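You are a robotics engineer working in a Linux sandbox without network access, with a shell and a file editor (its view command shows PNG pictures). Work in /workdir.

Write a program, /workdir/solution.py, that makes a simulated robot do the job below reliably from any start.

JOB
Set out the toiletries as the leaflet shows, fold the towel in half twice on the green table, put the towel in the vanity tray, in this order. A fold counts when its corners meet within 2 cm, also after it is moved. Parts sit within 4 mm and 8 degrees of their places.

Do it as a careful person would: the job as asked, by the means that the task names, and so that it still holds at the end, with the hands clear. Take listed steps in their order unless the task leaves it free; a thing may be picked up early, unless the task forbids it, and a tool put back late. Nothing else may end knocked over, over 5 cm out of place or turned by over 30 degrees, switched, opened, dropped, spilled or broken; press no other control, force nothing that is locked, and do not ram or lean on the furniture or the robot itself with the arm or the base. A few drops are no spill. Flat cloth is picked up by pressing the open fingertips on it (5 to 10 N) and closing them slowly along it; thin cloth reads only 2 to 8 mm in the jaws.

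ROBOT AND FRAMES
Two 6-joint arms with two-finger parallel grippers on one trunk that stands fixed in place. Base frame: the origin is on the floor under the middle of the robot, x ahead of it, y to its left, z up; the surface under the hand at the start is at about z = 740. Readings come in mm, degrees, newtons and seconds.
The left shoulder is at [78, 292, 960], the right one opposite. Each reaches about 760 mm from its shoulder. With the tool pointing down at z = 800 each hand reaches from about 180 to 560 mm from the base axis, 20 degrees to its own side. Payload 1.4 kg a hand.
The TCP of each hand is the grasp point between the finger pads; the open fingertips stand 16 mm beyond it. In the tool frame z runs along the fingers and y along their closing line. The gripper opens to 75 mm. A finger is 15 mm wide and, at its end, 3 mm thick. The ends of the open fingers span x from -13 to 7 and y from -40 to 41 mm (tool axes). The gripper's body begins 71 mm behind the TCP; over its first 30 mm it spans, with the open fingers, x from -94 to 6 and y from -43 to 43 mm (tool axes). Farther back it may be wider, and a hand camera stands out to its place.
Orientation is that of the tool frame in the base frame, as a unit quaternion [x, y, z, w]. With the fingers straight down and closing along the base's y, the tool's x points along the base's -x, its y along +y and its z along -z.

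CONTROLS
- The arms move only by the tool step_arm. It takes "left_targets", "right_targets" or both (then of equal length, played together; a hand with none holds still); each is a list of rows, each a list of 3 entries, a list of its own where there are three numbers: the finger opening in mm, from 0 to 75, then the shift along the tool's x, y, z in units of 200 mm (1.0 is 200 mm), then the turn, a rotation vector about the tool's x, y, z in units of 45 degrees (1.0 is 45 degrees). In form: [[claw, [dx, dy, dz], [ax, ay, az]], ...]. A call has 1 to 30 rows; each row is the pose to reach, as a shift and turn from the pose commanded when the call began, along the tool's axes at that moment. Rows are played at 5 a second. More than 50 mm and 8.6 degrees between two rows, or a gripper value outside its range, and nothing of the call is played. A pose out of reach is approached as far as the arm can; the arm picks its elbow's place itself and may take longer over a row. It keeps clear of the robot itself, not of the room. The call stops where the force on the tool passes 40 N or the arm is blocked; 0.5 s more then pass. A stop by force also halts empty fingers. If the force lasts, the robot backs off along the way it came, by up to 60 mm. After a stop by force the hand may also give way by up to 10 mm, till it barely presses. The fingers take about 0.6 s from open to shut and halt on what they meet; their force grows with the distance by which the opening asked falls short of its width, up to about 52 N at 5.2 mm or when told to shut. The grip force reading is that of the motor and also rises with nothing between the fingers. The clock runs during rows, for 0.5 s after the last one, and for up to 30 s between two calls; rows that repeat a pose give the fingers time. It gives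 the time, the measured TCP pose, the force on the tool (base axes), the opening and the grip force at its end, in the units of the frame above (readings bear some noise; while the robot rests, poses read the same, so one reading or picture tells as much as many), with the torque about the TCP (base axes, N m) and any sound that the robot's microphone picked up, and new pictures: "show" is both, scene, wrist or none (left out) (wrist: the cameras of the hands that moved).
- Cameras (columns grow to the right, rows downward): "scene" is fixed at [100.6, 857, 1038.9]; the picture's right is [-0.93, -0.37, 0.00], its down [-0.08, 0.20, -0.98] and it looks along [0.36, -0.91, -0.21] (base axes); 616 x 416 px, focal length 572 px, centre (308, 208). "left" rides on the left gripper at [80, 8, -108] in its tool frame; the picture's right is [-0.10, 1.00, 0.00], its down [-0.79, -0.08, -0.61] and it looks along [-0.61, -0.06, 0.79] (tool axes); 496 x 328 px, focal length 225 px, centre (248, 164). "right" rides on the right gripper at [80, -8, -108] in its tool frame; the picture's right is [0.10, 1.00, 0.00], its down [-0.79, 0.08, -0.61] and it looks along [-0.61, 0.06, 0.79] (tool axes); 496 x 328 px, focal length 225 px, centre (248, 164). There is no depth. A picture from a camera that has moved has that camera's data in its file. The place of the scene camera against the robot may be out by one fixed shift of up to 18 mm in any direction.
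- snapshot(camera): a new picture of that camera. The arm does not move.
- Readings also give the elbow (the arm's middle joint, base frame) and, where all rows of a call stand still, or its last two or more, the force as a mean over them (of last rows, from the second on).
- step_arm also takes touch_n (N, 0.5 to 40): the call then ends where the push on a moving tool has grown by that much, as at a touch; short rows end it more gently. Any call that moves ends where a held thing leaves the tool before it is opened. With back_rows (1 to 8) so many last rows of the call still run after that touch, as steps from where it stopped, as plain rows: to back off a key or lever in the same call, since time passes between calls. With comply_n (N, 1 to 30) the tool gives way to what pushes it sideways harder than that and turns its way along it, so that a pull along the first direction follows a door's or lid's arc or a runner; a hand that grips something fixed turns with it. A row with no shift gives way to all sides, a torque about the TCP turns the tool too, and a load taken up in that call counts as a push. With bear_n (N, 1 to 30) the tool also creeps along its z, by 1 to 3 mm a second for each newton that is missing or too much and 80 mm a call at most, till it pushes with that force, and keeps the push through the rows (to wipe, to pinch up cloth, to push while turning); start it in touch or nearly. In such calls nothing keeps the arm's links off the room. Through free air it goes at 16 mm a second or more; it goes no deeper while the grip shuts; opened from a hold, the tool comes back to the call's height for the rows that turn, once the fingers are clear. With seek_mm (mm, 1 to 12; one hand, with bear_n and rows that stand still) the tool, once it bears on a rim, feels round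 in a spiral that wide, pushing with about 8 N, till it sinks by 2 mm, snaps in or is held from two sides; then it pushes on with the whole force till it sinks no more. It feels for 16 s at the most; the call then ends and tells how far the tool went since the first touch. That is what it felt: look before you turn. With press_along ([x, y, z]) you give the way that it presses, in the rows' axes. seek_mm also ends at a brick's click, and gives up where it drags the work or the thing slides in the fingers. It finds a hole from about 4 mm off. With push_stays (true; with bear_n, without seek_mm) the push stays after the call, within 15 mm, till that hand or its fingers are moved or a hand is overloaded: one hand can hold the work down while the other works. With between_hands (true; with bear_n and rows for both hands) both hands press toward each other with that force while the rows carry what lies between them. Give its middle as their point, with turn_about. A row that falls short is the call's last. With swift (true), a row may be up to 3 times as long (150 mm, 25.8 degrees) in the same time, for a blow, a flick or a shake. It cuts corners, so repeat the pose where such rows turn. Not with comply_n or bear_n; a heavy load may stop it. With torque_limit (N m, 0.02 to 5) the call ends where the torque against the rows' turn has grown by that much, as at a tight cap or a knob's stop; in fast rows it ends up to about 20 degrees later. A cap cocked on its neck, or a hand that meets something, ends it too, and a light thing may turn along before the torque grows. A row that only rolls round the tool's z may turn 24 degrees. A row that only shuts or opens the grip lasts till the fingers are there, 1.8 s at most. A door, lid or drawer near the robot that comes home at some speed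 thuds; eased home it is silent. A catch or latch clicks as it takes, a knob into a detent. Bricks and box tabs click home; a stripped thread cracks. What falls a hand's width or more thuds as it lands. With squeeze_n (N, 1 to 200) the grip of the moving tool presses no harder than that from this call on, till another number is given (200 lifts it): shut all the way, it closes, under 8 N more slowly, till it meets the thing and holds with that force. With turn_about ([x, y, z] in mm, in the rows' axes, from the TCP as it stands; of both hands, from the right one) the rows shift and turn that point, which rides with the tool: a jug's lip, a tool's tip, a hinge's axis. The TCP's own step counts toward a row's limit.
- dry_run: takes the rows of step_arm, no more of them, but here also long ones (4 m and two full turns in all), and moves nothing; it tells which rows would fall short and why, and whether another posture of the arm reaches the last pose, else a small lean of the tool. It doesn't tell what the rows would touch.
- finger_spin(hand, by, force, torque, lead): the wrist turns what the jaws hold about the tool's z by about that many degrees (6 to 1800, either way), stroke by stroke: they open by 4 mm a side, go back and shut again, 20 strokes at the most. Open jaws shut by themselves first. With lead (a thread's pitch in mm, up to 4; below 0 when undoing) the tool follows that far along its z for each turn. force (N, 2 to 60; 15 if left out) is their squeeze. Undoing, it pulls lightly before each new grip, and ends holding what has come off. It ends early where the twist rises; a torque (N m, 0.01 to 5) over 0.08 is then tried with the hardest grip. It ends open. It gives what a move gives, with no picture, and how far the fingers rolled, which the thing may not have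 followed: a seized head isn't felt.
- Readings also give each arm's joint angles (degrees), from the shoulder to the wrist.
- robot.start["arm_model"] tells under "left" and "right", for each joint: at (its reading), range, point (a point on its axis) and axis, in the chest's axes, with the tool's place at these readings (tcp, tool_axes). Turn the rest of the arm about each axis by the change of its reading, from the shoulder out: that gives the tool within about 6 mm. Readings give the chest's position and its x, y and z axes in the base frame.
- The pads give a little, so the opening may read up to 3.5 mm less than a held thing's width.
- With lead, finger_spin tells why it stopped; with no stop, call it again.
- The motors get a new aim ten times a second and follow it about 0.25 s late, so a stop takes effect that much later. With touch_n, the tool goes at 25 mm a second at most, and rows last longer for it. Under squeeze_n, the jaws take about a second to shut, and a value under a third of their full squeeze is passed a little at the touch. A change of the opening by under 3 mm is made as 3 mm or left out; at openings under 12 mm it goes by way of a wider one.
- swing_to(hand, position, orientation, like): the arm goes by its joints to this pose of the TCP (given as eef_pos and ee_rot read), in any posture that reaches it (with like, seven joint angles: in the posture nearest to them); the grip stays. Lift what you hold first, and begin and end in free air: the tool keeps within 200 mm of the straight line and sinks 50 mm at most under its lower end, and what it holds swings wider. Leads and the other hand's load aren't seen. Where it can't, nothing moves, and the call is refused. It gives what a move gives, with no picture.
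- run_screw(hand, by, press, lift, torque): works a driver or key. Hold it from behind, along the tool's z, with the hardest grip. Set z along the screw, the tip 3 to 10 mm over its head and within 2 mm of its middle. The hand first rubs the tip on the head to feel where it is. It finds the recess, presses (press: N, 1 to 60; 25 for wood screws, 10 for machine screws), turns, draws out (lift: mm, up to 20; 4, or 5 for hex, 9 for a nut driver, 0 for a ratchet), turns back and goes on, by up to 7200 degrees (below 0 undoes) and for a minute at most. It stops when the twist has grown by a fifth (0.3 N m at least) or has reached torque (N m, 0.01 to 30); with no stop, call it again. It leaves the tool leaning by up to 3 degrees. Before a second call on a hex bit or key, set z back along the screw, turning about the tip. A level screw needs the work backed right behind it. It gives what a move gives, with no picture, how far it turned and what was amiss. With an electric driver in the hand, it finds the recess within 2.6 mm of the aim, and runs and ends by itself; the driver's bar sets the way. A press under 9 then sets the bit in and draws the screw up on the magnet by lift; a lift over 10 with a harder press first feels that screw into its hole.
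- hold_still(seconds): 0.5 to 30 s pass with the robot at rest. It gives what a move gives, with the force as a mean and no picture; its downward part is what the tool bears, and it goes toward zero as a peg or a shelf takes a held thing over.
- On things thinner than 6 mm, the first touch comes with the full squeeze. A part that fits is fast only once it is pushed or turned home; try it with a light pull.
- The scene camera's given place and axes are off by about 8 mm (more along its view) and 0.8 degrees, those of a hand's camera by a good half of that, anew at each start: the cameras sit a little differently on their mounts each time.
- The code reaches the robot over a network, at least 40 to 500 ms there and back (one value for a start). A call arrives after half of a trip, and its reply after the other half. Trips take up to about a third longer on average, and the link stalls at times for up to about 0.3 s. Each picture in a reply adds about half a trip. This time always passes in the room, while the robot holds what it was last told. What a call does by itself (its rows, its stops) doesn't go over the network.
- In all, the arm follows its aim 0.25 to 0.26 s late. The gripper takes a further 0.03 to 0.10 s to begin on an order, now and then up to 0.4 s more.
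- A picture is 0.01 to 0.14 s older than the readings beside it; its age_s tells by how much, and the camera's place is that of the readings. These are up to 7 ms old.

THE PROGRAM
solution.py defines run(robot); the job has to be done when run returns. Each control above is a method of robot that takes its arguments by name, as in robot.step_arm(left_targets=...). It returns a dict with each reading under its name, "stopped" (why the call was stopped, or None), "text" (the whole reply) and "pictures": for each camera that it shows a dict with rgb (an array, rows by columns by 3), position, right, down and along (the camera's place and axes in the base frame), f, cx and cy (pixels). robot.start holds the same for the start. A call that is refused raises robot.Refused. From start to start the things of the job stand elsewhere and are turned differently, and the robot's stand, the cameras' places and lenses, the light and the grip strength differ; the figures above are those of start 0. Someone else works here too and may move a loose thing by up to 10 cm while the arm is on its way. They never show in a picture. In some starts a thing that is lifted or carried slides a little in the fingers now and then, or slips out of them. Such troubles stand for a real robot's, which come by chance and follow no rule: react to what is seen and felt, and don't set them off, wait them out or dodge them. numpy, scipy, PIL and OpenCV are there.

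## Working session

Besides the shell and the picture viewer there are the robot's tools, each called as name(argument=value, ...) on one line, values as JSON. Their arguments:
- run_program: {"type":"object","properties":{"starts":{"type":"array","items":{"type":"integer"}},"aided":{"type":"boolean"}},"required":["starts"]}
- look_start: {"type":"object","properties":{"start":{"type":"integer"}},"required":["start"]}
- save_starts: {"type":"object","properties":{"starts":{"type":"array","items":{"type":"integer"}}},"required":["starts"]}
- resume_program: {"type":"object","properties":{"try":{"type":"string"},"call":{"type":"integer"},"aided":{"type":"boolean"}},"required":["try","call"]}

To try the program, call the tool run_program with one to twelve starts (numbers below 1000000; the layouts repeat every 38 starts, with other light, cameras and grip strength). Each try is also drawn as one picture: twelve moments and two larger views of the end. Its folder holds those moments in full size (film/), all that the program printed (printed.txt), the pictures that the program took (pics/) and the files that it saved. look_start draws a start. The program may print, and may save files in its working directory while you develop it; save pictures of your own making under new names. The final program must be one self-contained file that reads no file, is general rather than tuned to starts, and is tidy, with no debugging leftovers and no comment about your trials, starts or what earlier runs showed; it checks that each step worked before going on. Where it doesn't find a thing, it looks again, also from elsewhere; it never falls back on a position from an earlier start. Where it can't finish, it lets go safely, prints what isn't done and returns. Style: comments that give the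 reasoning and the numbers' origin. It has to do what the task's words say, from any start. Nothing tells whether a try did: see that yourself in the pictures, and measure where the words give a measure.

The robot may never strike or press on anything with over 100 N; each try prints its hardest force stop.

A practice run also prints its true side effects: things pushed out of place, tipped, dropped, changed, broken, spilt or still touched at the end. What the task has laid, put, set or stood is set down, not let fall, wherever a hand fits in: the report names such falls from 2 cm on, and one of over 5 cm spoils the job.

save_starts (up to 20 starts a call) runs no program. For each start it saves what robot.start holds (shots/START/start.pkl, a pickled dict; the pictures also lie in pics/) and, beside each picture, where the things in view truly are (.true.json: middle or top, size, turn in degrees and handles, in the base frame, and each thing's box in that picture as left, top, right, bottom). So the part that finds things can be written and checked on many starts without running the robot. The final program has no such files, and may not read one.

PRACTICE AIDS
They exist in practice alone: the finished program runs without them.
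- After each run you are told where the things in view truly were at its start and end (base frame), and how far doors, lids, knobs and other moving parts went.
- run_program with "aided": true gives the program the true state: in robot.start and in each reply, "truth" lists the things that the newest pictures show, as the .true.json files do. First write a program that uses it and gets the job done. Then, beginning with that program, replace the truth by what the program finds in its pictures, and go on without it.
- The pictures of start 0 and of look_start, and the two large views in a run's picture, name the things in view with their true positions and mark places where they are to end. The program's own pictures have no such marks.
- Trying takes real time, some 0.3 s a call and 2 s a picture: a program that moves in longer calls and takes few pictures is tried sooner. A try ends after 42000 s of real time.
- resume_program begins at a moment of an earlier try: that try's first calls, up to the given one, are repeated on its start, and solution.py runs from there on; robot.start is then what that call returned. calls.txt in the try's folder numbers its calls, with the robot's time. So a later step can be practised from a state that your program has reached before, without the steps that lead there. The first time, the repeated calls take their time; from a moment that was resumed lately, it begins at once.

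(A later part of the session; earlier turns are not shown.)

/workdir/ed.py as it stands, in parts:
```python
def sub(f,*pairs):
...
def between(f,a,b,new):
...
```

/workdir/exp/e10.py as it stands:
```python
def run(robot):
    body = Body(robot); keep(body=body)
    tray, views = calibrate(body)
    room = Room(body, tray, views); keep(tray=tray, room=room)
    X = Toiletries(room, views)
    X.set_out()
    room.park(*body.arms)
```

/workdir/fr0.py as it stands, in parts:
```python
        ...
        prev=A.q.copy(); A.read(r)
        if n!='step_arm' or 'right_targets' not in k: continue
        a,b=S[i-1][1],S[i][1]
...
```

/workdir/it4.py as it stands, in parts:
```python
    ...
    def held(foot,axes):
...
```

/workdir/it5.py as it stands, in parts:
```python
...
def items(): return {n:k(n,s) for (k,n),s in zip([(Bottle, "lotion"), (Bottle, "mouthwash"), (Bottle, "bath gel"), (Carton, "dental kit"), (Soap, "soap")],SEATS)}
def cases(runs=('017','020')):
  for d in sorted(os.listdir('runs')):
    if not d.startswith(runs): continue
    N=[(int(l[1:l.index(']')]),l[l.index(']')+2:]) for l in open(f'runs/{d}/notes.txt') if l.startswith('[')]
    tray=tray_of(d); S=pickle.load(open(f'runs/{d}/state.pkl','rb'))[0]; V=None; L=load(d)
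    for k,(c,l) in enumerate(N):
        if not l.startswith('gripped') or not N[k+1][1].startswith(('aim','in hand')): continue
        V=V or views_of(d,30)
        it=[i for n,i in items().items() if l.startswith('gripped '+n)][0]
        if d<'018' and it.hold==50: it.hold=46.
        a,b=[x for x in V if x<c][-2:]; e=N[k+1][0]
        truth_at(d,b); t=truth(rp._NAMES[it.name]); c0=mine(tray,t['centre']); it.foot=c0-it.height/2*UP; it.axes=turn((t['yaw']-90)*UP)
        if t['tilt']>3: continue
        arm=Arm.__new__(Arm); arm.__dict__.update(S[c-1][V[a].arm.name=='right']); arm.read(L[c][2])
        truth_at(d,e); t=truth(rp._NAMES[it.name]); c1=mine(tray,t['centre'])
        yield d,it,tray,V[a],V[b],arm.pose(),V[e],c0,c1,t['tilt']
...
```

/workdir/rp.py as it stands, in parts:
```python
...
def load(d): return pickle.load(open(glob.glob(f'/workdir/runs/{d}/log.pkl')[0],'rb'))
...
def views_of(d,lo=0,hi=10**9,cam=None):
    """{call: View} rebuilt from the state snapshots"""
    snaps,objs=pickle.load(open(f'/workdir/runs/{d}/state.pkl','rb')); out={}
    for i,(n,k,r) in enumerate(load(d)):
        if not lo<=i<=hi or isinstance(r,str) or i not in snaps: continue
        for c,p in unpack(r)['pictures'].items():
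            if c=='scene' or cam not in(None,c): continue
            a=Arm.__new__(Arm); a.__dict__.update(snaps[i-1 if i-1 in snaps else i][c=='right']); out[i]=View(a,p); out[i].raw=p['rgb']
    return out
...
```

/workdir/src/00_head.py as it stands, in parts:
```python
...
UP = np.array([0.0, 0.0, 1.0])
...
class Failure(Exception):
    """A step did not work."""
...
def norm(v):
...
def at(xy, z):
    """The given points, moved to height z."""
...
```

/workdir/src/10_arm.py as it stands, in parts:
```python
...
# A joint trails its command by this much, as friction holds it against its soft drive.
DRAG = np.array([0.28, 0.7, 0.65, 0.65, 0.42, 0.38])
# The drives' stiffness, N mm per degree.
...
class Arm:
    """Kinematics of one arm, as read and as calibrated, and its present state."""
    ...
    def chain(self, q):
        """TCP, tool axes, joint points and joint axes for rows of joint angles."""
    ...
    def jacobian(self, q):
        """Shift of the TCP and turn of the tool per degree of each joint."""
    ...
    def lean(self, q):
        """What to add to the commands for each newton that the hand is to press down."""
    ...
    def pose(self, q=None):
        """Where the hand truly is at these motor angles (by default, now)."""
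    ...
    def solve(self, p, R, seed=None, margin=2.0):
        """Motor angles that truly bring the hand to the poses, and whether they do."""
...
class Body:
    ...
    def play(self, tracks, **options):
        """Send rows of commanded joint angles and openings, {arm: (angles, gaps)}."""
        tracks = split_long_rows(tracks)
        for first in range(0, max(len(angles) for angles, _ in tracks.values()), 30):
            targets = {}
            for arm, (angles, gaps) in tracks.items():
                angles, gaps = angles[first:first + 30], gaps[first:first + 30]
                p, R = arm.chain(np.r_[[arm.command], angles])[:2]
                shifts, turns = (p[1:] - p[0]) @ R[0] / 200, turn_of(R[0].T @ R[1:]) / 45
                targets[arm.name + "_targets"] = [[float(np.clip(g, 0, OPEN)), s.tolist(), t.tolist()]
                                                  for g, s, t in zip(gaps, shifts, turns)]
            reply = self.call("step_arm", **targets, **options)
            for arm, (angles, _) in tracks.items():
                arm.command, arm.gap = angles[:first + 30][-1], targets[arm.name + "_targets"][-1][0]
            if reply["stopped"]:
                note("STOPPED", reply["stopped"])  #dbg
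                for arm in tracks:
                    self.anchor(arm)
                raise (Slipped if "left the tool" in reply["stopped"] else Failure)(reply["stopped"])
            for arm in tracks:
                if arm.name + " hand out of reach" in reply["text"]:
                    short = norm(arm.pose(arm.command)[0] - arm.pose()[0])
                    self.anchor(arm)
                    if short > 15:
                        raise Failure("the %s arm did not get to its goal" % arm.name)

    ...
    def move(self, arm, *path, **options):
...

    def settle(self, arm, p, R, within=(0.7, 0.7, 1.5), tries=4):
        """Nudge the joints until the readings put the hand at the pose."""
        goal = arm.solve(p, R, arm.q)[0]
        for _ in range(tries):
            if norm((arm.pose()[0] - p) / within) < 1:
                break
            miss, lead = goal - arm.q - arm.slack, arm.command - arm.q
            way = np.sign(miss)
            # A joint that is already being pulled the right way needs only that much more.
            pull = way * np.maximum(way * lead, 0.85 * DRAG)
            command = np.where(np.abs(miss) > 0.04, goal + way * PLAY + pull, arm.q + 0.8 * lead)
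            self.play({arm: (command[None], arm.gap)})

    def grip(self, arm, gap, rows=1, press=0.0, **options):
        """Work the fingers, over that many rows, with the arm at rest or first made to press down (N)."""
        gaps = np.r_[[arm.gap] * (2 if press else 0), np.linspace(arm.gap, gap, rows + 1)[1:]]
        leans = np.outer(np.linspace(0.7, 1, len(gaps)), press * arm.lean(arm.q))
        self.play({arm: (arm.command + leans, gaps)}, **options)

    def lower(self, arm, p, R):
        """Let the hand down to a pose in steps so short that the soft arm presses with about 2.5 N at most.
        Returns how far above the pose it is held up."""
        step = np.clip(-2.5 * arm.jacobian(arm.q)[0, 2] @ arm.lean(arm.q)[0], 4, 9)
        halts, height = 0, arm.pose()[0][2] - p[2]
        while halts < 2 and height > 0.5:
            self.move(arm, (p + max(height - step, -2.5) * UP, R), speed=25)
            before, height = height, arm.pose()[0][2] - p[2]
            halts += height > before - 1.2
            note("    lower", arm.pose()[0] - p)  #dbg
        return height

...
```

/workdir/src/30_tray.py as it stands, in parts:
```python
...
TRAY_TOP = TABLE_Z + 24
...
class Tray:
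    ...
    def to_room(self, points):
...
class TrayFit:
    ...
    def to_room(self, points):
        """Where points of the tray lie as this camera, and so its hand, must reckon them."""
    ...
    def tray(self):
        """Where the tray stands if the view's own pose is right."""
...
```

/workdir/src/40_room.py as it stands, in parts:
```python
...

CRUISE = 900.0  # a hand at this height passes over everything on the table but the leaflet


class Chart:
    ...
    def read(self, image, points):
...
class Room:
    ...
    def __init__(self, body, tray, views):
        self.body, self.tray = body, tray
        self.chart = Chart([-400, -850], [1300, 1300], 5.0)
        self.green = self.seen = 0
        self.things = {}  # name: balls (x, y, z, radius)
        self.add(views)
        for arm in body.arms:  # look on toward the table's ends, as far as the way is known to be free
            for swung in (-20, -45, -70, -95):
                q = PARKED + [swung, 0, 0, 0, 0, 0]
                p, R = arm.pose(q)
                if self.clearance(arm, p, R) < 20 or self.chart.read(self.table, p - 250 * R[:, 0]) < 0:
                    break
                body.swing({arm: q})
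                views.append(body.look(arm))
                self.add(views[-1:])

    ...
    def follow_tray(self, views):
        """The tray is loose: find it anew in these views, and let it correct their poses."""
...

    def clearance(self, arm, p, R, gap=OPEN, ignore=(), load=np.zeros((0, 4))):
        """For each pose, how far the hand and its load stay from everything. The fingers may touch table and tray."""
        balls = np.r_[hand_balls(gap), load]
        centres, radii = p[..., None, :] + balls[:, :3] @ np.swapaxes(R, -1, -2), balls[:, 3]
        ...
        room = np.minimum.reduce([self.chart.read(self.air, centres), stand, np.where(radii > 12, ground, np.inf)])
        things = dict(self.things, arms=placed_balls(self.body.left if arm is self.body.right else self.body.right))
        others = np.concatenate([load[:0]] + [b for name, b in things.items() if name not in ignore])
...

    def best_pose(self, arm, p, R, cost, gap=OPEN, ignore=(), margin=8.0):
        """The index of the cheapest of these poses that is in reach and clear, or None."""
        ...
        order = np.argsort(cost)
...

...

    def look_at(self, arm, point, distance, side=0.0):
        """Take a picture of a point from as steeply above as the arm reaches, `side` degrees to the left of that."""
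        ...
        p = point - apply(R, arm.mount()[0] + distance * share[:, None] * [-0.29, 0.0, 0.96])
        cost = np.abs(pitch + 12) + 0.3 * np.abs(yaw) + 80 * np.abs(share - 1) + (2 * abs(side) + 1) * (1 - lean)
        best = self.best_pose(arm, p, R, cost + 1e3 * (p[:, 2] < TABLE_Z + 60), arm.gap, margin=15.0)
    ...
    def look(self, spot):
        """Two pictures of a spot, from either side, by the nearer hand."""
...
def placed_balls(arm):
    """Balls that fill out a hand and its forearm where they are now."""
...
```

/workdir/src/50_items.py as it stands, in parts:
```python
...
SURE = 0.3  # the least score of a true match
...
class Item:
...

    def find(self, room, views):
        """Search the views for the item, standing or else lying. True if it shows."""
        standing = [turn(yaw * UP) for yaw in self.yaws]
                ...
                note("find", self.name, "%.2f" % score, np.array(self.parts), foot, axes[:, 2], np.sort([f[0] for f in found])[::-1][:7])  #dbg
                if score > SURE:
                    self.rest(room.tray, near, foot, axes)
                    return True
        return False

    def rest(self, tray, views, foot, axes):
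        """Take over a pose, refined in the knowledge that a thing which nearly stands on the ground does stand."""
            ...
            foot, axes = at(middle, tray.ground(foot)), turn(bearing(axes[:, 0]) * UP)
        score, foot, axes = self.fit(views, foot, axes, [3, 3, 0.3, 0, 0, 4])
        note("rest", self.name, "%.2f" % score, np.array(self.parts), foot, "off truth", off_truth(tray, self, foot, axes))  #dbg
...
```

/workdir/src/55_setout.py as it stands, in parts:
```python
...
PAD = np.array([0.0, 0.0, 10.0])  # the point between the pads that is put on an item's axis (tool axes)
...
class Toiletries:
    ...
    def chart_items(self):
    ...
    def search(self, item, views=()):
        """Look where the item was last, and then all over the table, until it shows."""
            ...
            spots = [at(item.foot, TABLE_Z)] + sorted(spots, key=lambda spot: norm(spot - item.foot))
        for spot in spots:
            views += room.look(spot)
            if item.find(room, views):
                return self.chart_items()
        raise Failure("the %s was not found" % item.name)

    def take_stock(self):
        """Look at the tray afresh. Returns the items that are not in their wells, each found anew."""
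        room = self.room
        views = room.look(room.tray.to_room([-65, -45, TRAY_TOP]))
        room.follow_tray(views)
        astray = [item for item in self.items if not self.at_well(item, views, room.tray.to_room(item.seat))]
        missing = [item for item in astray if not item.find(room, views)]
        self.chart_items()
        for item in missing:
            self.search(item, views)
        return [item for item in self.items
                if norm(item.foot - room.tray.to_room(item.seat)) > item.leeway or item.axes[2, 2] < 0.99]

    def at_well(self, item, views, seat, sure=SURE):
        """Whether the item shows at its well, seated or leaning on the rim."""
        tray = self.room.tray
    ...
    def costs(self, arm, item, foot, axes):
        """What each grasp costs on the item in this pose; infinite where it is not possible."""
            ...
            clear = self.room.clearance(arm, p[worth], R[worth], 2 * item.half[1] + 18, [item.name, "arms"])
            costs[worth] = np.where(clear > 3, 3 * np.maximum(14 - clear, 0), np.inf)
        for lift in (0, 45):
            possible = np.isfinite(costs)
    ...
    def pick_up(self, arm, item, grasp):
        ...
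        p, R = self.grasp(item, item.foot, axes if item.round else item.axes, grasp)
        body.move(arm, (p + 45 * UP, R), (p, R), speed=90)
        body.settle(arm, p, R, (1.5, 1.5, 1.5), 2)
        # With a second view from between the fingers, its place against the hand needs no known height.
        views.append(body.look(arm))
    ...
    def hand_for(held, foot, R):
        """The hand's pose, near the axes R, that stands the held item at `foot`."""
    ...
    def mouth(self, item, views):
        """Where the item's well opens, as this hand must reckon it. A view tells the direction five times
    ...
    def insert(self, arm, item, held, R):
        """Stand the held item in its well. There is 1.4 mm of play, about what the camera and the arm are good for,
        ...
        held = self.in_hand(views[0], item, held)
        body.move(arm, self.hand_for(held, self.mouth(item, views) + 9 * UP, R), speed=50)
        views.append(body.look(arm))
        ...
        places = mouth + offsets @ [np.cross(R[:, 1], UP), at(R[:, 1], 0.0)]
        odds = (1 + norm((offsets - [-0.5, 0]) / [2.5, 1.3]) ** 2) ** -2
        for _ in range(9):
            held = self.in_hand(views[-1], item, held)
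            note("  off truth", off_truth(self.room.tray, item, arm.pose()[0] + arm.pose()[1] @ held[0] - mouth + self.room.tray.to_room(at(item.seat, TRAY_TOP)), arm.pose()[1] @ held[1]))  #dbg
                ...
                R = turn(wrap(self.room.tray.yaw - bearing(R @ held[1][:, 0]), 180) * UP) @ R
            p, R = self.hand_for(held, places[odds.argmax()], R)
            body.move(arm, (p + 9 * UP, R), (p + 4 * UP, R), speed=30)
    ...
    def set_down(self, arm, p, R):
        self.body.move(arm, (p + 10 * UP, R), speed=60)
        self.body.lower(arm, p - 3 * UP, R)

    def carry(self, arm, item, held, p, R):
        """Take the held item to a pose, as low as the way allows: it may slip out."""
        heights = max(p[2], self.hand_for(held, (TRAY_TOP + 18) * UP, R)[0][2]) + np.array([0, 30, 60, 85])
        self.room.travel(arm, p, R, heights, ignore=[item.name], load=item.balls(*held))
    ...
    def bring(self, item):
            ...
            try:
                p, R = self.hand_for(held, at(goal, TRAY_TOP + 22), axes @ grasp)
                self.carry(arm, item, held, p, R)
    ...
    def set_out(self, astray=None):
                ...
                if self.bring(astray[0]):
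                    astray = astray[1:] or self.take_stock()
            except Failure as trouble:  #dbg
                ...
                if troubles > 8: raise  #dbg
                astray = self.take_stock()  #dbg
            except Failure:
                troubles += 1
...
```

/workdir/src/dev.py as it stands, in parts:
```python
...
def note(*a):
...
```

View /workdir/v/a.png

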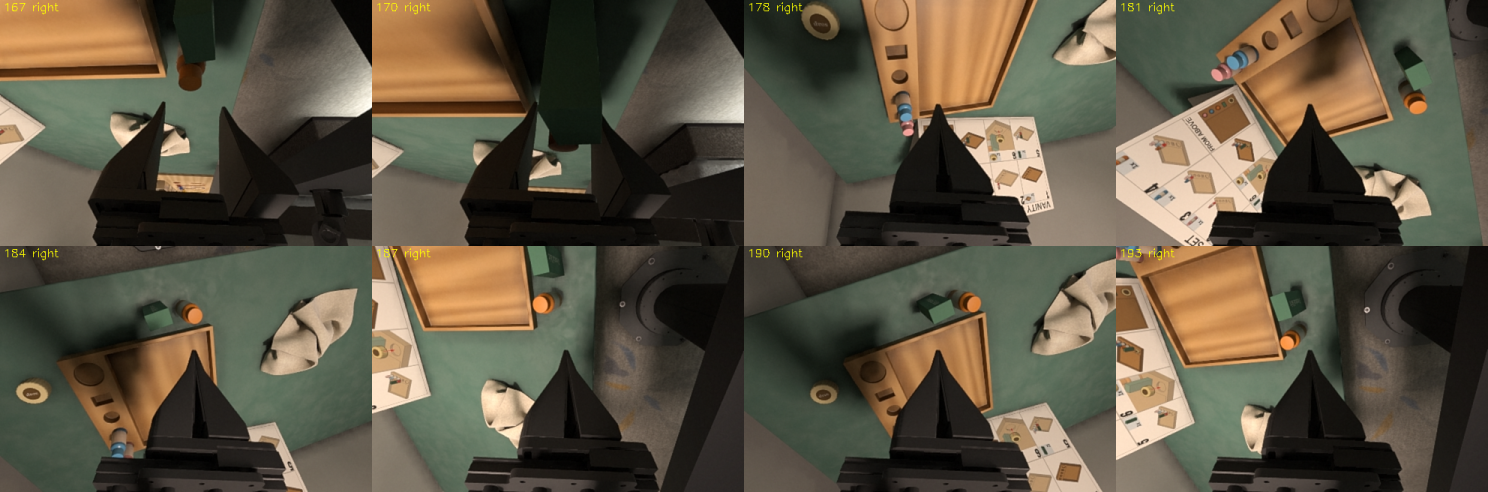

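```bash
cd /workdir && cat > fr2.py <<'E'
from rp import *
d=sys.argv[1]; L=load(d); S=pickle.load(open(f'runs/{d}/state.pkl','rb'))[0]
ends=[int(l[1:l.index(']')]) for l in open(f'runs/{d}/notes.txt') if '  try' in l]
for e in ends[int(sys.argv[2]):int(sys.argv[3])]:
    print('--')
    for i in range(e-3,e+1):
        j=int('right_targets' in L[i][1])
        if len(L[i][1].get(('left','right')[j]+'_targets',[]))!=1: continue
        a=Arm.__new__(Arm); a.__dict__.update(S[i-1][j]); c0=a.command.copy(); a.read(L[i-1][2]); q0=a.q.copy(); a.read(L[i][2]); c1=S[i][j]['command']
        print(i,'lead0',(c0-q0)[1:4],'dc',(c1-c0)[1:4],'dq',(a.q-q0)[1:4],'lag',(c1-a.q)[1:4],'dp',a.chain(a.q)[0][0]-a.chain(q0)[0][0])
E
python3 fr2.py 020_start9 0 9
```

```text
--
79 lead0 [ 0.87  0.31 -0.31] dc [ 0.23 -1.07  1.01] dq [ 0.28 -0.05  0.21] lag [ 0.82 -0.71  0.5 ] dp [-1.29 -0.36 -2.  ]
80 lead0 [ 0.82 -0.71  0.5 ] dc [-1.46 -0.16 -1.11] dq [-0.04 -0.42 -0.4 ] lag [-0.61 -0.44 -0.21] dp [ 4.01 -0.54  2.24]
81 lead0 [-0.61 -0.44 -0.21] dc [0.12 1.26 1.11] dq [-0.06  0.61  0.39] lag [-0.42  0.21  0.51] dp [-4.74  0.12 -2.24]
82 lead0 [-0.42  0.21  0.51] dc [ 1.07 -1.1  -1.11] dq [ 0.41 -0.88 -0.28] lag [ 0.23 -0.02 -0.31] dp [ 4.84 -0.65  0.6 ]
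--
90 lead0 [ 0.75  0.44 -0.24] dc [ 0.11 -1.07  1.02] dq [ 0.26 -0.07  0.35] lag [ 0.61 -0.57  0.42] dp [-1.76 -0.21 -1.79]
91 lead0 [ 0.61 -0.57  0.42] dc [-1.35  0.11 -1.11] dq [-0.08  0.01 -0.6 ] lag [-0.66 -0.47 -0.09] dp [2.71 0.94 0.62]
92 lead0 [-0.66 -0.47 -0.09] dc [-0.07  0.09  1.11] dq [-0.   -0.01  0.39] lag [-0.73 -0.37  0.62] dp [-1.72 -1.33  0.  ]
--
118 lead0 [ 0.49  0.55 -0.63] dc [-1.2  -0.11 -0.17] dq [-0.1   0.25 -0.5 ] lag [-0.61  0.19 -0.31] dp [ 0.72 -1.01 -0.24]
119 lead0 [-0.61  0.19 -0.31] dc [ 0.12 -1.    1.18] dq [ 0.03 -0.02  0.47] lag [-0.53 -0.79  0.41] dp [-1.88  1.19 -0.32]
120 lead0 [-0.53 -0.79  0.41] dc [-0.12 -0.24 -1.11] dq [-0.02 -0.4  -0.19] lag [-0.62 -0.62 -0.5 ] dp [ 3.32 -0.39  1.95]
121 lead0 [-0.62 -0.62 -0.5 ] dc [0.12 1.34 1.11] dq [-0.04  0.53  0.09] lag [-0.46  0.19  0.51] dp [-3.52  0.33 -2.01]
--
129 lead0 [ 0.54  0.08 -0.06] dc [-1.21 -1.1   1.01] dq [-0.08 -0.19  0.5 ] lag [-0.59 -0.83  0.45] dp [-0.81 -1.14  1.23]
130 lead0 [-0.59 -0.83  0.45] dc [ 0.12 -0.27 -1.11] dq [ 0.06 -0.6  -0.18] lag [-0.53 -0.5  -0.48] dp [4.46 2.04 2.22]
131 lead0 [-0.53 -0.5  -0.48] dc [-0.12  1.38  1.11] dq [0.02 0.23 0.42] lag [-0.67  0.65  0.21] dp [-3.37 -1.72 -1.28]
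132 lead0 [-0.67  0.65  0.21] dc [-0.08  0.09 -1.11] dq [ 0.02  0.16 -0.24] lag [-0.76  0.58 -0.65] dp [-0.09 -0.72 -0.74]
--
140 lead0 [ 0.51  0.06 -0.06] dc [-1.21 -1.1   1.01] dq [-0.02 -0.3   0.81] lag [-0.67 -0.74  0.14] dp [-1.46  0.99  1.16]
141 lead0 [-0.67 -0.74  0.14] dc [-0.08 -0.18 -1.11] dq [-0.02 -0.41 -0.4 ] lag [-0.73 -0.51 -0.56] dp [ 4.29 -0.35  2.07]
142 lead0 [-0.73 -0.51 -0.56] dc [-0.06  1.29  0.11] dq [-0.01  0.19 -0.  ] lag [-0.78  0.59 -0.45] dp [-1.1   1.24 -0.81]
143 lead0 [-0.78  0.59 -0.45] dc [-0.05 -0.12  0.09] dq [ 0.02  0.07 -0.04] lag [-0.85  0.4  -0.32] dp [-0.39 -0.87 -0.44]
--
151 lead0 [ 0.47  0.62 -0.69] dc [-1.2   0.07 -0.23] dq [-0.11  0.14 -0.25] lag [-0.62  0.55 -0.68] dp [ 0.39 -0.45  0.23]
--
177 lead0 [ 0.79  0.27 -0.01] dc [ 0.18 -1.11  1.01] dq [ 0.23 -0.04  0.34] lag [ 0.74 -0.79  0.65] dp [-1.82 -0.77 -1.1 ]
178 lead0 [ 0.74 -0.79  0.65] dc [-1.38 -0.24  0.1 ] dq [-0.09 -0.42  0.56] lag [-0.55 -0.61  0.19] dp [ 0.45 -0.4   2.26]
179 lead0 [-0.55 -0.61  0.19] dc [ 1.19  1.35 -1.2 ] dq [ 0.06  0.33 -0.84] lag [ 0.58  0.41 -0.18] dp [ 1.5   1.47 -1.83]
180 lead0 [ 0.58  0.41 -0.18] dc [-0.12 -1.1   1.11] dq [ 0.04 -0.07  0.71] lag [ 0.43 -0.63  0.22] dp [-2.68 -0.    0.26]
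--
208 lead0 [ 0.57  0.31 -0.2 ] dc [-0.11 -1.09  1.  ] dq [ 0.1 -0.1  0.4] lag [ 0.36 -0.69  0.39] dp [-1.3   0.04  0.09]
209 lead0 [ 0.36 -0.69  0.39] dc [-1.09 -0.13 -1.11] dq [-0.02 -0.53 -0.21] lag [-0.71 -0.29 -0.51] dp [4.26 0.58 1.67]
210 lead0 [-0.71 -0.29 -0.51] dc [-0.11  1.24  1.11] dq [-0.3   0.83 -0.08] lag [-0.52  0.12  0.68] dp [-4.25 -0.99 -1.12]
211 lead0 [-0.52  0.12  0.68] dc [ 1.3  -1.1   0.12] dq [ 0.14 -0.16  0.31] lag [ 0.64 -0.82  0.49] dp [-0.56  0.76 -0.04]
--
242 lead0 [ 0.62 -0.09 -0.29] dc [ 0.18 -1.11  0.06] dq [ 0.24 -0.48 -0.  ] lag [ 0.56 -0.72 -0.23] dp [ 2.76 -1.53  0.92]
243 lead0 [ 0.56 -0.72 -0.23] dc [-1.22 -0.16  0.05] dq [-0.04 -0.3   0.01] lag [-0.61 -0.58 -0.2 ] dp [2.28 0.7  1.24]
244 lead0 [-0.61 -0.58 -0.2 ] dc [0.12 1.27 0.04] dq [-0.29  0.6  -0.  ] lag [-0.2   0.09 -0.15] dp [-3.51  0.65 -1.07]
245 lead0 [-0.2   0.09 -0.15] dc [ 1.07 -1.11  0.03] dq [ 0.11 -0.03 -0.02] lag [ 0.76 -0.98 -0.1 ] dp [-0.09 -0.68 -0.31]
```

```bash
cd /workdir && cat > /tmp/p.py <<'E'
import sys; sys.path.insert(0,'/workdir')
from ed import *
sub('src/10_arm.py','[0.28, 0.7, 0.65, 0.65, 0.42, 0.38]','[0.26, 0.72, 0.55, 0.48, 0.38, 0.33]')
between('src/10_arm.py','    def settle','    def grip','''    def nudge(self, arm, tip, goal):
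        """A small step of a point of the tool toward a goal. Any joint that turns back sticks and then jumps, so
        only the shoulder and the wrist are used: on the way down they keep their direction."""
        (p, R), J, fine = arm.pose(), arm.jacobian(arm.q)[0], [1, 3, 4]
        step, lead = np.zeros(6), arm.command - arm.q
        step[fine] = np.linalg.solve((J[:3] + np.radians(np.cross(J[3:].T, R @ tip)).T)[:, fine], goal - p - R @ tip)
        pull = np.sign(step) * np.clip(np.sign(step) * lead, 0.7 * DRAG, 1.3 * DRAG)
        lead = np.where(np.abs(step) > 0.09, step + pull, np.clip(lead, -0.5 * DRAG, 0.5 * DRAG))
        self.play({arm: ((arm.q + lead)[None], arm.gap)})
        p, R = arm.pose()
        return p + R @ tip

    def lower(self, arm, tip, goal):
        """Let a point of the tool down to a goal, in steps so short that the soft arm presses with 3 N at most.
        Returns where the point has got to."""
        step = np.clip(-2.5 * arm.jacobian(arm.q)[0, 2] @ arm.lean(arm.q)[0], 4, 9)
        halts, point = 0, arm.pose()[0] + arm.pose()[1] @ tip
        while halts < 2 and point[2] > goal[2] + 0.5:
            before, point = point, self.nudge(arm, tip, at(goal, max(point[2] - step, goal[2] - 2.5)))
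            halts += point[2] > before[2] - 1.2
            note("    lower", point - goal)  #dbg
        return point

''')
between('src/10_arm.py','    def lower(self, arm, p, R)','    def look','')
sub('src/40_room.py','0.3 * np.abs(yaw)','0.7 * np.abs(yaw)')
sub('src/50_items.py','''    def find(self, room, views):
''','''    def find(self, room, views, sure=1.35 * SURE):
''','''                if score > SURE:
                    self.rest(room.tray, near, foot, axes)
                    return True
''','''                if score > sure and self.rest(room.tray, near, foot, axes):
                    return True
''','[3, 3, 0.3, 0, 0, 4])','[5, 5, 0.3, 0, 0, 4], 11)')
between('src/55_setout.py','        for spot in spots:','    def at_well','''        for spot in spots:
            views += room.look(spot)
            if item.find(room, views):
                break
        else:
            if not item.find(room, views, SURE):
                raise Failure("the %s was not found" % item.name)
        self.chart_items()

    def take_stock(self, doubted):
        """Look afresh at the tray and find these items. Returns all that are not in their wells."""
        room = self.room
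        views = room.look(room.tray.to_room([-65, -45, TRAY_TOP]))
        room.follow_tray(views)
        for item in [item for item in doubted if not self.at_well(item, views, room.tray.to_room(item.seat))]:
            self.search(item, views)
        self.chart_items()
        return [item for item in self.items
                if norm(item.foot - room.tray.to_room(item.seat)) > item.leeway or item.axes[2, 2] < 0.99]

''')
sub('src/55_setout.py',
'''            costs[worth] = np.where(clear > 3, 3 * np.maximum(14 - clear, 0), np.inf)
''','''            sight = np.linspace(p[worth] + R[worth] @ arm.eye, foot + 15 * UP, 12)
            hidden = np.clip(8 - self.room.distance(sight, [item.name]).min(0), 0, 20)
            costs[worth] = np.where(clear > 3, 3 * np.maximum(14 - clear, 0) + 3 * hidden, np.inf)
''',
'''        body.move(arm, (p + 45 * UP, R), (p, R), speed=90)
        body.settle(arm, p, R, (1.5, 1.5, 1.5), 2)
''','''        body.move(arm, (p + 45 * UP, R), (p + 4 * UP, R), speed=90)
        body.nudge(arm, PAD, p + R @ PAD)
''',
'[-0.5, 0]) / [2.5, 1.3]','[0.8, 0]) / [2.5, 1.3]',
'self.mouth(item, views) + 9 * UP','self.mouth(item, views) + 14 * UP',
'at(goal, TRAY_TOP + 22)','at(goal, TRAY_TOP + 28)',
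'(TRAY_TOP + 18) * UP','(TRAY_TOP + 22) * UP',
'''        self.body.lower(arm, p - 3 * UP, R)
''','''        self.body.lower(arm, PAD, p + R @ PAD - 3 * UP)
''',
'astray[1:] or self.take_stock()','astray[1:] or self.take_stock(self.items)',
'''astray = self.take_stock()  #dbg''','''astray = self.take_stock([item for item in self.items if item not in astray[1:]])  #dbg''',
'''astray = self.take_stock()
''','''astray = self.take_stock([item for item in self.items if item not in astray[1:]])
''')
between('src/55_setout.py','''            p, R = self.hand_for(held, places[odds.argmax()], R)''','''            views.append(body.look(arm))
        raise''','''            aim = places[odds.argmax()]
            p, R = self.hand_for(held, aim, R)
            body.move(arm, (p + 14 * UP, R), (p + 9 * UP, R), speed=30)
            for height in (5.5, 3.5, 3, 2.5, 2):
                miss = body.nudge(arm, held[0], aim + height * UP) - aim
                note("    nudge", miss)  #dbg
                if miss[2] < 5 and norm(miss[:2]) < 0.7:
                    break
            note("  try", offsets[odds.argmax()], "J3 %d" % arm.q[2])  #dbg
            foot = body.lower(arm, held[0], aim - depth * UP)
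            rim = max(rim, foot[2])
            if foot[2] < min(rim, mouth[2] + 3) - 0.6 * depth:
                return mouth - depth * UP
            odds *= 1 - 0.8 * np.exp(-(norm((places - foot)[:, :2]) / 1.5) ** 4)
            body.move(arm, (p + 14 * UP, R), speed=40)
''')
sub('src/55_setout.py','''        for _ in range(9):
''','''        rim = mouth[2]
        for _ in range(9):
''')
between('src/40_room.py','        things = dict(self.things','    def best_pose','''        other = placed_balls(self.body.left if arm is self.body.right else self.body.right)
        return (np.minimum(room, self.distance(centres, ignore, arms=other)) - radii).min(-1)

    def distance(self, points, ignore, **more):
        """From each point to the nearest of the things."""
        balls = np.concatenate([NO_LOAD] + [b for name, b in dict(self.things, **more).items() if name not in ignore])
        return (norm(points[..., None, :] - balls[:, :3]) - balls[:, 3]).min(-1, initial=np.inf)

''')
sub('src/40_room.py','load=np.zeros((0, 4))','load=NO_LOAD','''but the leaflet
''','''but the leaflet
NO_LOAD = np.zeros((0, 4))
''')
E
python3 /tmp/p.py && python3 build.py exp/e10.py && python3 pl0.py 2 5
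```

```text
2 [ 420. -175.] r10(6) r15(9) r15(9) r0(3) r0(56) 1s
5 [ 570. -175.] r45(27) r35(21) r45(43) r10(8) r15(9) 1s
```

run_program(starts=[2,9,17,19,5,14,15,21,24,25,28,29], aided=true)

```text
start 2: the program ran to its end; ended at 626 s after 411 calls; force stops 0; side effects: none; picture: runs/021_start2/film.png
truly, at the start (base frame, mm): lotion bottle middle [329.0, -387.0, 779.0], turned 47.0 degrees; mouthwash bottle middle [305.0, 117.0, 779.0], turned 123.0 degrees; bath gel bottle middle [391.0, 57.0, 779.0], turned -28.0 degrees; dental kit middle [236.0, -207.0, 785.0], turned 74.0 degrees; wrapped soap middle [214.0, -274.0, 750.0], turned -172.0 degrees; towel middle [309.0, 242.0, 759.0], its own corners [[315.0, 272.0, 743.0], [362.0, 170.0, 744.0], [271.0, 117.0, 743.0], [235.0, 356.0, 743.0]], 32% lying open; green table top [530.0, 120.0, 740.0], turned -90.0 degrees; vanity tray top [420.0, -141.0, 746.0], turned -90.0 degrees; vanity tray middle [420.0, -175.0, 752.0], turned -90.0 degrees; leaflet middle [695.0, -27.0, 873.0], turned -86.0 degrees
truly, at the end (base frame, mm): lotion bottle middle [531.0, -278.0, 787.0], turned 79.0 degrees; mouthwash bottle middle [480.0, -278.0, 787.0], turned 60.0 degrees; bath gel bottle middle [431.0, -279.0, 787.0], turned -70.0 degrees; dental kit middle [380.0, -279.0, 793.0], turned 90.0 degrees; wrapped soap middle [319.0, -279.0, 768.0], turned -133.0 degrees; towel middle [309.0, 242.0, 759.0], its own corners [[315.0, 272.0, 743.0], [362.0, 170.0, 744.0], [271.0, 117.0, 743.0], [235.0, 356.0, 743.0]], 32% lying open; green table top [530.0, 120.0, 740.0], turned -90.0 degrees; vanity tray top [420.0, -141.0, 746.0], turned -90.0 degrees; vanity tray middle [420.0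, -175.0, 752.0], turned -90.0 degrees

start 9: the program ran to its end; ended at 301 s after 237 calls; force stops 0; side effects: none; picture: runs/021_start9/film.png
truly, at the start (base frame, mm): lotion bottle middle [239.0, -109.0, 779.0], turned 94.0 degrees; mouthwash bottle middle [379.0, 67.0, 779.0], turned 176.0 degrees; bath gel bottle middle [258.0, 101.0, 779.0], turned -32.0 degrees; dental kit middle [236.0, -182.0, 785.0], turned 63.0 degrees; wrapped soap middle [343.0, -515.0, 750.0], turned -89.0 degrees; towel middle [398.0, 163.0, 763.0], its own corners [[398.0, 198.0, 743.0], [476.0, 95.0, 743.0], [415.0, 68.0, 784.0], [299.0, 239.0, 743.0]], 28% lying open; green table top [530.0, 70.0, 740.0], turned -90.0 degrees; vanity tray top [420.0, -191.0, 746.0], turned -90.0 degrees; vanity tray middle [420.0, -225.0, 752.0], turned -90.0 degrees; leaflet middle [706.0, -175.0, 873.0], turned -86.0 degrees
truly, at the end (base frame, mm): lotion bottle middle [531.0, -329.0, 787.0], turned 66.0 degrees; mouthwash bottle middle [480.0, -329.0, 787.0], turned 125.0 degrees; bath gel bottle middle [430.0, -329.0, 787.0], turned -98.0 degrees; dental kit middle [381.0, -329.0, 793.0], turned 90.0 degrees; wrapped soap middle [321.0, -329.0, 768.0], turned -88.0 degrees; towel middle [398.0, 163.0, 763.0], its own corners [[398.0, 198.0, 743.0], [476.0, 95.0, 743.0], [415.0, 68.0, 784.0], [299.0, 239.0, 743.0]], 28% lying open; green table top [530.0, 70.0, 740.0], turned -90.0 degrees; vanity tray top [420.0, -191.0, 746.0], turned -90.0 degrees; vanity tray middle [420.0, -225.0, 752.0], turned -90.0 degrees

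start 17: the program ran to its end; ended at 384 s after 225 calls; force stops 0; side effects: none; picture: runs/021_start17/film.png
truly, at the start (base frame, mm): lotion bottle middle [343.0, 144.0, 779.0], turned -38.0 degrees; mouthwash bottle middle [360.0, -269.0, 779.0], turned 141.0 degrees; bath gel bottle middle [286.0, 198.0, 779.0], turned 143.0 degrees; dental kit middle [213.0, -78.0, 785.0], turned -50.0 degrees; wrapped soap middle [214.0, -268.0, 750.0], turned 136.0 degrees; towel middle [309.0, 397.0, 760.0], its own corners [[325.0, 437.0, 743.0], [358.0, 317.0, 744.0], [266.0, 276.0, 743.0], [247.0, 525.0, 743.0]], 32% lying open; green table top [530.0, 220.0, 740.0], turned -90.0 degrees; vanity tray top [420.0, -41.0, 746.0], turned -90.0 degrees; vanity tray middle [420.0, -75.0, 752.0], turned -90.0 degrees
truly, at the end (base frame, mm): lotion bottle middle [530.0, -179.0, 787.0], turned -82.0 degrees; mouthwash bottle middle [479.0, -179.0, 787.0], turned 129.0 degrees; bath gel bottle middle [431.0, -178.0, 787.0], turned 89.0 degrees; dental kit middle [380.0, -179.0, 793.0], turned -90.0 degrees; wrapped soap middle [319.0, -177.0, 768.0], turned -51.0 degrees; towel middle [309.0, 397.0, 760.0], its own corners [[325.0, 437.0, 743.0], [358.0, 317.0, 744.0], [266.0, 276.0, 743.0], [247.0, 525.0, 743.0]], 32% lying open; green table top [530.0, 220.0, 740.0], turned -90.0 degrees; vanity tray top [420.0, -41.0, 746.0], turned -90.0 degrees; vanity tray middle [420.0, -75.0, 752.0], turned -90.0 degrees

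start 19: the program ran to its end; ended at 175 s after 103 calls; force stops 0; side effects: none; picture: runs/021_start19/film.png
truly, at the start (base frame, mm): lotion bottle middle [235.0, 246.0, 779.0], turned -159.0 degrees; mouthwash bottle middle [397.0, 119.0, 779.0], turned -100.0 degrees; bath gel bottle middle [389.0, 295.0, 779.0], turned -135.0 degrees; dental kit middle [433.0, 67.0, 785.0], turned -46.0 degrees; wrapped soap middle [536.0, -25.0, 750.0], turned -45.0 degrees; towel middle [313.0, 524.0, 761.0], its own corners [[291.0, 548.0, 743.0], [411.0, 520.0, 744.0], [382.0, 442.0, 765.0], [192.0, 518.0, 743.0]], 29% lying open; green table top [467.0, 495.0, 740.0], turned -45.0 degrees; vanity tray top [573.0, 233.0, 746.0], turned -45.0 degrees
truly, at the end (base frame, mm): lotion bottle middle [235.0, 246.0, 779.0], turned -159.0 degrees; mouthwash bottle middle [397.0, 119.0, 779.0], turned -100.0 degrees; bath gel bottle middle [389.0, 295.0, 779.0], turned -135.0 degrees; dental kit middle [433.0, 67.0, 785.0], turned -46.0 degrees; wrapped soap middle [536.0, -25.0, 750.0], turned -45.0 degrees; towel middle [313.0, 524.0, 761.0], its own corners [[291.0, 548.0, 743.0], [411.0, 520.0, 744.0], [382.0, 442.0, 765.0], [192.0, 518.0, 743.0]], 29% lying open; green table top [467.0, 495.0, 740.0], turned -45.0 degrees; vanity tray top [573.0, 233.0, 746.0], turned -45.0 degrees
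ile "solution.py", line 1592, in run
    X = Toiletries(room, views)
  File "solution.py", line 1109, in __init__
    self.search(item)
    ~~~~~~~~~~~^^^^^^
  File "solution.py", line 1126, in search
    raise Failure("the %s was not found" % item.name)
<run_path>.Failure: the lotion was not found

start 5: the program ran to its end; ended at 336 s after 227 calls; force stops 0; side effects: none; picture: runs/021_start5/film.png
truly, at the start (base frame, mm): lotion bottle middle [373.0, -16.0, 779.0], turned 157.0 degrees; mouthwash bottle middle [424.0, 128.0, 779.0], turned 86.0 degrees; bath gel bottle middle [393.0, -82.0, 779.0], turned 153.0 degrees; dental kit middle [385.0, -136.0, 785.0], turned -83.0 degrees; wrapped soap middle [479.0, -381.0, 750.0], turned -97.0 degrees; towel middle [518.0, 202.0, 762.0], its own corners [[519.0, 236.0, 743.0], [584.0, 131.0, 744.0], [510.0, 98.0, 772.0], [426.0, 290.0, 743.0]], 28% lying open; green table top [680.0, 120.0, 740.0], turned -90.0 degrees; vanity tray top [570.0, -141.0, 746.0], turned -90.0 degrees; vanity tray middle [570.0, -175.0, 752.0], turned -90.0 degrees
truly, at the end (base frame, mm): lotion bottle middle [681.0, -279.0, 787.0], turned 131.0 degrees; mouthwash bottle middle [629.0, -278.0, 787.0], turned 43.0 degrees; bath gel bottle middle [581.0, -277.0, 787.0], turned -143.0 degrees; dental kit middle [530.0, -278.0, 793.0], turned -89.0 degrees; wrapped soap middle [472.0, -278.0, 768.0], turned -80.0 degrees; towel middle [518.0, 202.0, 762.0], its own corners [[519.0, 236.0, 743.0], [584.0, 131.0, 744.0], [510.0, 98.0, 772.0], [426.0, 290.0, 743.0]], 28% lying open; green table top [680.0, 120.0, 740.0], turned -90.0 degrees; vanity tray top [570.0, -141.0, 746.0], turned -90.0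 degrees; vanity tray middle [570.0, -175.0, 752.0], turned -90.0 degrees

start 14: the program ran to its end; ended at 306 s after 211 calls; force stops 0; side effects: none; picture: runs/021_start14/film.png
truly, at the start (base frame, mm): lotion bottle middle [405.0, 69.0, 779.0], turned -114.0 degrees; mouthwash bottle middle [339.0, -371.0, 779.0], turned -129.0 degrees; bath gel bottle middle [312.0, -265.0, 779.0], turned 114.0 degrees; dental kit middle [335.0, -155.0, 785.0], turned -96.0 degrees; wrapped soap middle [453.0, -19.0, 750.0], turned 155.0 degrees; towel middle [496.0, 232.0, 763.0], its own corners [[497.0, 270.0, 743.0], [568.0, 167.0, 744.0], [500.0, 126.0, 768.0], [399.0, 317.0, 743.0]], 28% lying open; green table top [630.0, 70.0, 740.0], turned -90.0 degrees; vanity tray top [520.0, -191.0, 746.0], turned -90.0 degrees; vanity tray middle [520.0, -225.0, 752.0], turned -90.0 degrees
truly, at the end (base frame, mm): lotion bottle middle [629.0, -328.0, 787.0], turned -163.0 degrees; mouthwash bottle middle [351.0, -327.0, 755.0], turned 164.0 degrees; bath gel bottle middle [312.0, -265.0, 779.0], turned 114.0 degrees; dental kit middle [335.0, -155.0, 785.0], turned -96.0 degrees; wrapped soap middle [453.0, -19.0, 750.0], turned 155.0 degrees; towel middle [496.0, 232.0, 763.0], its own corners [[497.0, 270.0, 743.0], [568.0, 167.0, 744.0], [500.0, 126.0, 768.0], [399.0, 317.0, 743.0]], 28% lying open; vanity tray top [520.0, -191.0, 746.0], turned -90.0 degrees; vanity tray middle [520.0, -225.0, 752.0], turned -90.0 degrees
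"solution.py", line 1344, in bring
    arm, grasp, goal, axes = self.plan(item)
                             ~~~~~~~~~^^^^^^
  File "solution.py", line 1210, in plan
    raise Failure("the %s cannot be brought to its well" % item.name)
<run_path>.Failure: the mouthwash cannot be brought to its well

start 15: the program ran to its end; ended at 328 s after 233 calls; force stops 0; side effects: none; picture: runs/021_start15/film.png
truly, at the start (base frame, mm): lotion bottle middle [565.0, 114.0, 779.0], turned 4.0 degrees; mouthwash bottle middle [372.0, -79.0, 779.0], turned -161.0 degrees; bath gel bottle middle [460.0, -393.0, 779.0], turned -28.0 degrees; dental kit middle [347.0, -332.0, 785.0], turned -27.0 degrees; wrapped soap middle [381.0, -211.0, 750.0], turned -54.0 degrees; towel middle [590.0, 283.0, 762.0], its own corners [[591.0, 318.0, 743.0], [655.0, 212.0, 744.0], [584.0, 178.0, 767.0], [499.0, 371.0, 743.0]], 27% lying open; vanity tray top [570.0, -141.0, 746.0], turned -90.0 degrees; vanity tray middle [570.0, -175.0, 752.0], turned -90.0 degrees
truly, at the end (base frame, mm): lotion bottle middle [680.0, -279.0, 787.0], turned -42.0 degrees; mouthwash bottle middle [629.0, -278.0, 787.0], turned 169.0 degrees; bath gel bottle middle [580.0, -278.0, 787.0], turned -9.0 degrees; dental kit middle [530.0, -279.0, 793.0], turned -90.0 degrees; wrapped soap middle [471.0, -279.0, 768.0], turned -62.0 degrees; towel middle [590.0, 283.0, 762.0], its own corners [[591.0, 318.0, 743.0], [655.0, 212.0, 744.0], [584.0, 178.0, 767.0], [499.0, 371.0, 743.0]], 27% lying open; vanity tray top [570.0, -141.0, 746.0], turned -90.0 degrees; vanity tray middle [570.0, -175.0, 752.0], turned -90.0 degrees

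start 21: the program ran to its end; ended at 493 s after 367 calls; force stops 0; side effects: none; picture: runs/021_start21/film.png
truly, at the start (base frame, mm): lotion bottle middle [396.0, -180.0, 779.0], turned -53.0 degrees; mouthwash bottle middle [417.0, 122.0, 779.0], turned -24.0 degrees; bath gel bottle middle [454.0, 18.0, 779.0], turned 48.0 degrees; dental kit middle [509.0, -386.0, 785.0], turned -48.0 degrees; wrapped soap middle [368.0, -276.0, 750.0], turned -147.0 degrees; towel middle [524.0, 220.0, 762.0], its own corners [[530.0, 251.0, 743.0], [578.0, 137.0, 744.0], [502.0, 116.0, 774.0], [445.0, 323.0, 743.0]], 28% lying open; green table top [680.0, 120.0, 740.0], turned -90.0 degrees; vanity tray top [570.0, -141.0, 746.0], turned -90.0 degrees; vanity tray middle [570.0, -175.0, 752.0], turned -90.0 degrees
truly, at the end (base frame, mm): lotion bottle middle [680.0, -278.0, 787.0], turned -76.0 degrees; mouthwash bottle middle [628.0, -57.0, 761.0], turned 91.0 degrees; bath gel bottle middle [579.0, -278.0, 787.0], turned 12.0 degrees; dental kit middle [531.0, -279.0, 793.0], turned -90.0 degrees; wrapped soap middle [470.0, -279.0, 768.0], turned -158.0 degrees; towel middle [524.0, 220.0, 762.0], its own corners [[530.0, 251.0, 743.0], [578.0, 137.0, 744.0], [502.0, 116.0, 774.0], [445.0, 323.0, 743.0]], 28% lying open; green table top [680.0, 120.0, 740.0], turned -90.0 degrees; vanity tray top [570.0, -141.0, 746.0], turned -90.0 degrees; vanity tray middle [570.0, -175.0, 752.0], turned -90.0 degrees; leaflet middle [893.0, 90.0, 873.0], turned -81.0 degrees
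"solution.py", line 1344, in bring
    arm, grasp, goal, axes = self.plan(item)
                             ~~~~~~~~~^^^^^^
  File "solution.py", line 1210, in plan
    raise Failure("the %s cannot be brought to its well" % item.name)
<run_path>.Failure: the mouthwash cannot be brought to its well

start 24: the program ran to its end; ended at 323 s after 238 calls; force stops 0; side effects: none; picture: runs/021_start24/film.png
truly, at the start (base frame, mm): lotion bottle middle [374.0, 115.0, 779.0], turned -24.0 degrees; mouthwash bottle middle [302.0, 210.0, 779.0], turned 65.0 degrees; bath gel bottle middle [290.0, -28.0, 779.0], turned -127.0 degrees; dental kit middle [269.0, -82.0, 785.0], turned 88.0 degrees; wrapped soap middle [295.0, -299.0, 750.0], turned -167.0 degrees; towel middle [425.0, 376.0, 762.0], its own corners [[419.0, 413.0, 743.0], [514.0, 333.0, 744.0], [456.0, 277.0, 770.0], [318.0, 435.0, 743.0]], 29% lying open; green table top [580.0, 220.0, 740.0], turned -90.0 degrees; vanity tray top [470.0, -41.0, 746.0], turned -90.0 degrees; vanity tray middle [470.0, -75.0, 752.0], turned -90.0 degrees
truly, at the end (base frame, mm): lotion bottle middle [581.0, -178.0, 787.0], turned -62.0 degrees; mouthwash bottle middle [531.0, -178.0, 787.0], turned 14.0 degrees; bath gel bottle middle [480.0, -179.0, 787.0], turned -163.0 degrees; dental kit middle [430.0, -179.0, 793.0], turned 90.0 degrees; wrapped soap middle [371.0, -179.0, 768.0], turned 135.0 degrees; towel middle [425.0, 376.0, 762.0], its own corners [[419.0, 413.0, 743.0], [514.0, 333.0, 744.0], [456.0, 277.0, 770.0], [318.0, 435.0, 743.0]], 29% lying open; green table top [580.0, 220.0, 740.0], turned -90.0 degrees; vanity tray top [470.0, -41.0, 746.0], turned -90.0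 degrees; vanity tray middle [470.0, -75.0, 752.0], turned -90.0 degrees

start 25: the program ran to its end; ended at 281 s after 214 calls; force stops 0; side effects: none; picture: runs/021_start25/film.png
truly, at the start (base frame, mm): lotion bottle middle [414.0, 38.0, 779.0], turned 131.0 degrees; mouthwash bottle middle [493.0, -456.0, 779.0], turned -11.0 degrees; bath gel bottle middle [328.0, -167.0, 779.0], turned -65.0 degrees; dental kit middle [344.0, -353.0, 785.0], turned -90.0 degrees; wrapped soap middle [348.0, -498.0, 750.0], turned 59.0 degrees; towel middle [490.0, 155.0, 762.0], its own corners [[499.0, 188.0, 743.0], [491.0, 34.0, 743.0], [488.0, 47.0, 752.0], [420.0, 258.0, 743.0]], 31% lying open; green table top [630.0, 20.0, 740.0], turned -90.0 degrees; vanity tray top [520.0, -241.0, 746.0], turned -90.0 degrees; vanity tray middle [520.0, -275.0, 752.0], turned -90.0 degrees
truly, at the end (base frame, mm): lotion bottle middle [631.0, -378.0, 787.0], turned 72.0 degrees; mouthwash bottle middle [580.0, -377.0, 787.0], turned -8.0 degrees; bath gel bottle middle [531.0, -379.0, 787.0], turned -84.0 degrees; dental kit middle [479.0, -379.0, 793.0], turned -90.0 degrees; wrapped soap middle [419.0, -379.0, 768.0], turned 96.0 degrees; towel middle [490.0, 155.0, 762.0], its own corners [[499.0, 188.0, 743.0], [491.0, 34.0, 743.0], [488.0, 47.0, 752.0], [420.0, 258.0, 743.0]], 31% lying open; vanity tray top [520.0, -241.0, 746.0], turned -90.0 degrees; vanity tray middle [520.0, -275.0, 752.0], turned -90.0 degrees

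start 28: the program ran to its end; ended at 295 s after 219 calls; force stops 0; side effects: none; picture: runs/021_start28/film.png
truly, at the start (base frame, mm): lotion bottle middle [278.0, -42.0, 779.0], turned 67.0 degrees; mouthwash bottle middle [453.0, 66.0, 779.0], turned -37.0 degrees; bath gel bottle middle [244.0, 29.0, 779.0], turned -114.0 degrees; dental kit middle [283.0, -209.0, 785.0], turned -164.0 degrees; wrapped soap middle [369.0, -370.0, 750.0], turned -49.0 degrees; towel middle [380.0, 237.0, 763.0], its own corners [[365.0, 267.0, 743.0], [469.0, 214.0, 744.0], [427.0, 146.0, 771.0], [261.0, 271.0, 743.0]], 28% lying open; green table top [580.0, 120.0, 740.0], turned -90.0 degrees; vanity tray top [470.0, -141.0, 746.0], turned -90.0 degrees; vanity tray middle [470.0, -175.0, 752.0], turned -90.0 degrees
truly, at the end (base frame, mm): lotion bottle middle [581.0, -279.0, 787.0], turned -2.0 degrees; mouthwash bottle middle [530.0, -279.0, 787.0], turned -82.0 degrees; bath gel bottle middle [481.0, -278.0, 787.0], turned -138.0 degrees; dental kit middle [429.0, -278.0, 793.0], turned 90.0 degrees; wrapped soap middle [370.0, -278.0, 768.0], turned -29.0 degrees; towel middle [380.0, 237.0, 763.0], its own corners [[365.0, 267.0, 743.0], [469.0, 214.0, 744.0], [427.0, 146.0, 771.0], [261.0, 271.0, 743.0]], 28% lying open; green table top [580.0, 120.0, 740.0], turned -90.0 degrees; vanity tray top [470.0, -141.0, 746.0], turned -90.0 degrees; vanity tray middle [470.0, -175.0, 752.0], turned -90.0 degrees

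start 29: the program ran to its end; ended at 747 s after 562 calls; force stops 0; side effects: none; picture: runs/021_start29/film.png
truly, at the start (base frame, mm): lotion bottle middle [370.0, 47.0, 779.0], turned 150.0 degrees; mouthwash bottle middle [390.0, -257.0, 779.0], turned 131.0 degrees; bath gel bottle middle [385.0, -203.0, 779.0], turned 78.0 degrees; dental kit middle [461.0, -386.0, 785.0], turned -49.0 degrees; wrapped soap middle [557.0, -380.0, 750.0], turned -123.0 degrees; towel middle [537.0, 222.0, 762.0], its own corners [[537.0, 257.0, 743.0], [613.0, 154.0, 743.0], [539.0, 118.0, 769.0], [440.0, 296.0, 743.0]], 29% lying open; green table top [680.0, 120.0, 740.0], turned -90.0 degrees; vanity tray top [570.0, -141.0, 746.0], turned -90.0 degrees; vanity tray middle [570.0, -175.0, 752.0], turned -90.0 degrees
truly, at the end (base frame, mm): lotion bottle middle [478.0, -200.0, 785.0], turned 89.0 degrees; mouthwash bottle middle [629.0, -277.0, 787.0], turned 72.0 degrees; bath gel bottle middle [581.0, -279.0, 787.0], turned 56.0 degrees; dental kit middle [531.0, -279.0, 793.0], turned -90.0 degrees; wrapped soap middle [471.0, -279.0, 768.0], turned -117.0 degrees; towel middle [537.0, 222.0, 762.0], its own corners [[537.0, 257.0, 743.0], [613.0, 154.0, 743.0], [539.0, 118.0, 769.0], [440.0, 296.0, 743.0]], 29% lying open; green table top [680.0, 120.0, 740.0], turned -90.0 degrees; vanity tray top [570.0, -141.0, 746.0], turned -90.0 degrees; vanity tray middle [570.0, -175.0, 752.0], turned -90.0 degrees
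le "solution.py", line 1344, in bring
    arm, grasp, goal, axes = self.plan(item)
                             ~~~~~~~~~^^^^^^
  File "solution.py", line 1210, in plan
    raise Failure("the %s cannot be brought to its well" % item.name)
<run_path>.Failure: the lotion cannot be brought to its well
```

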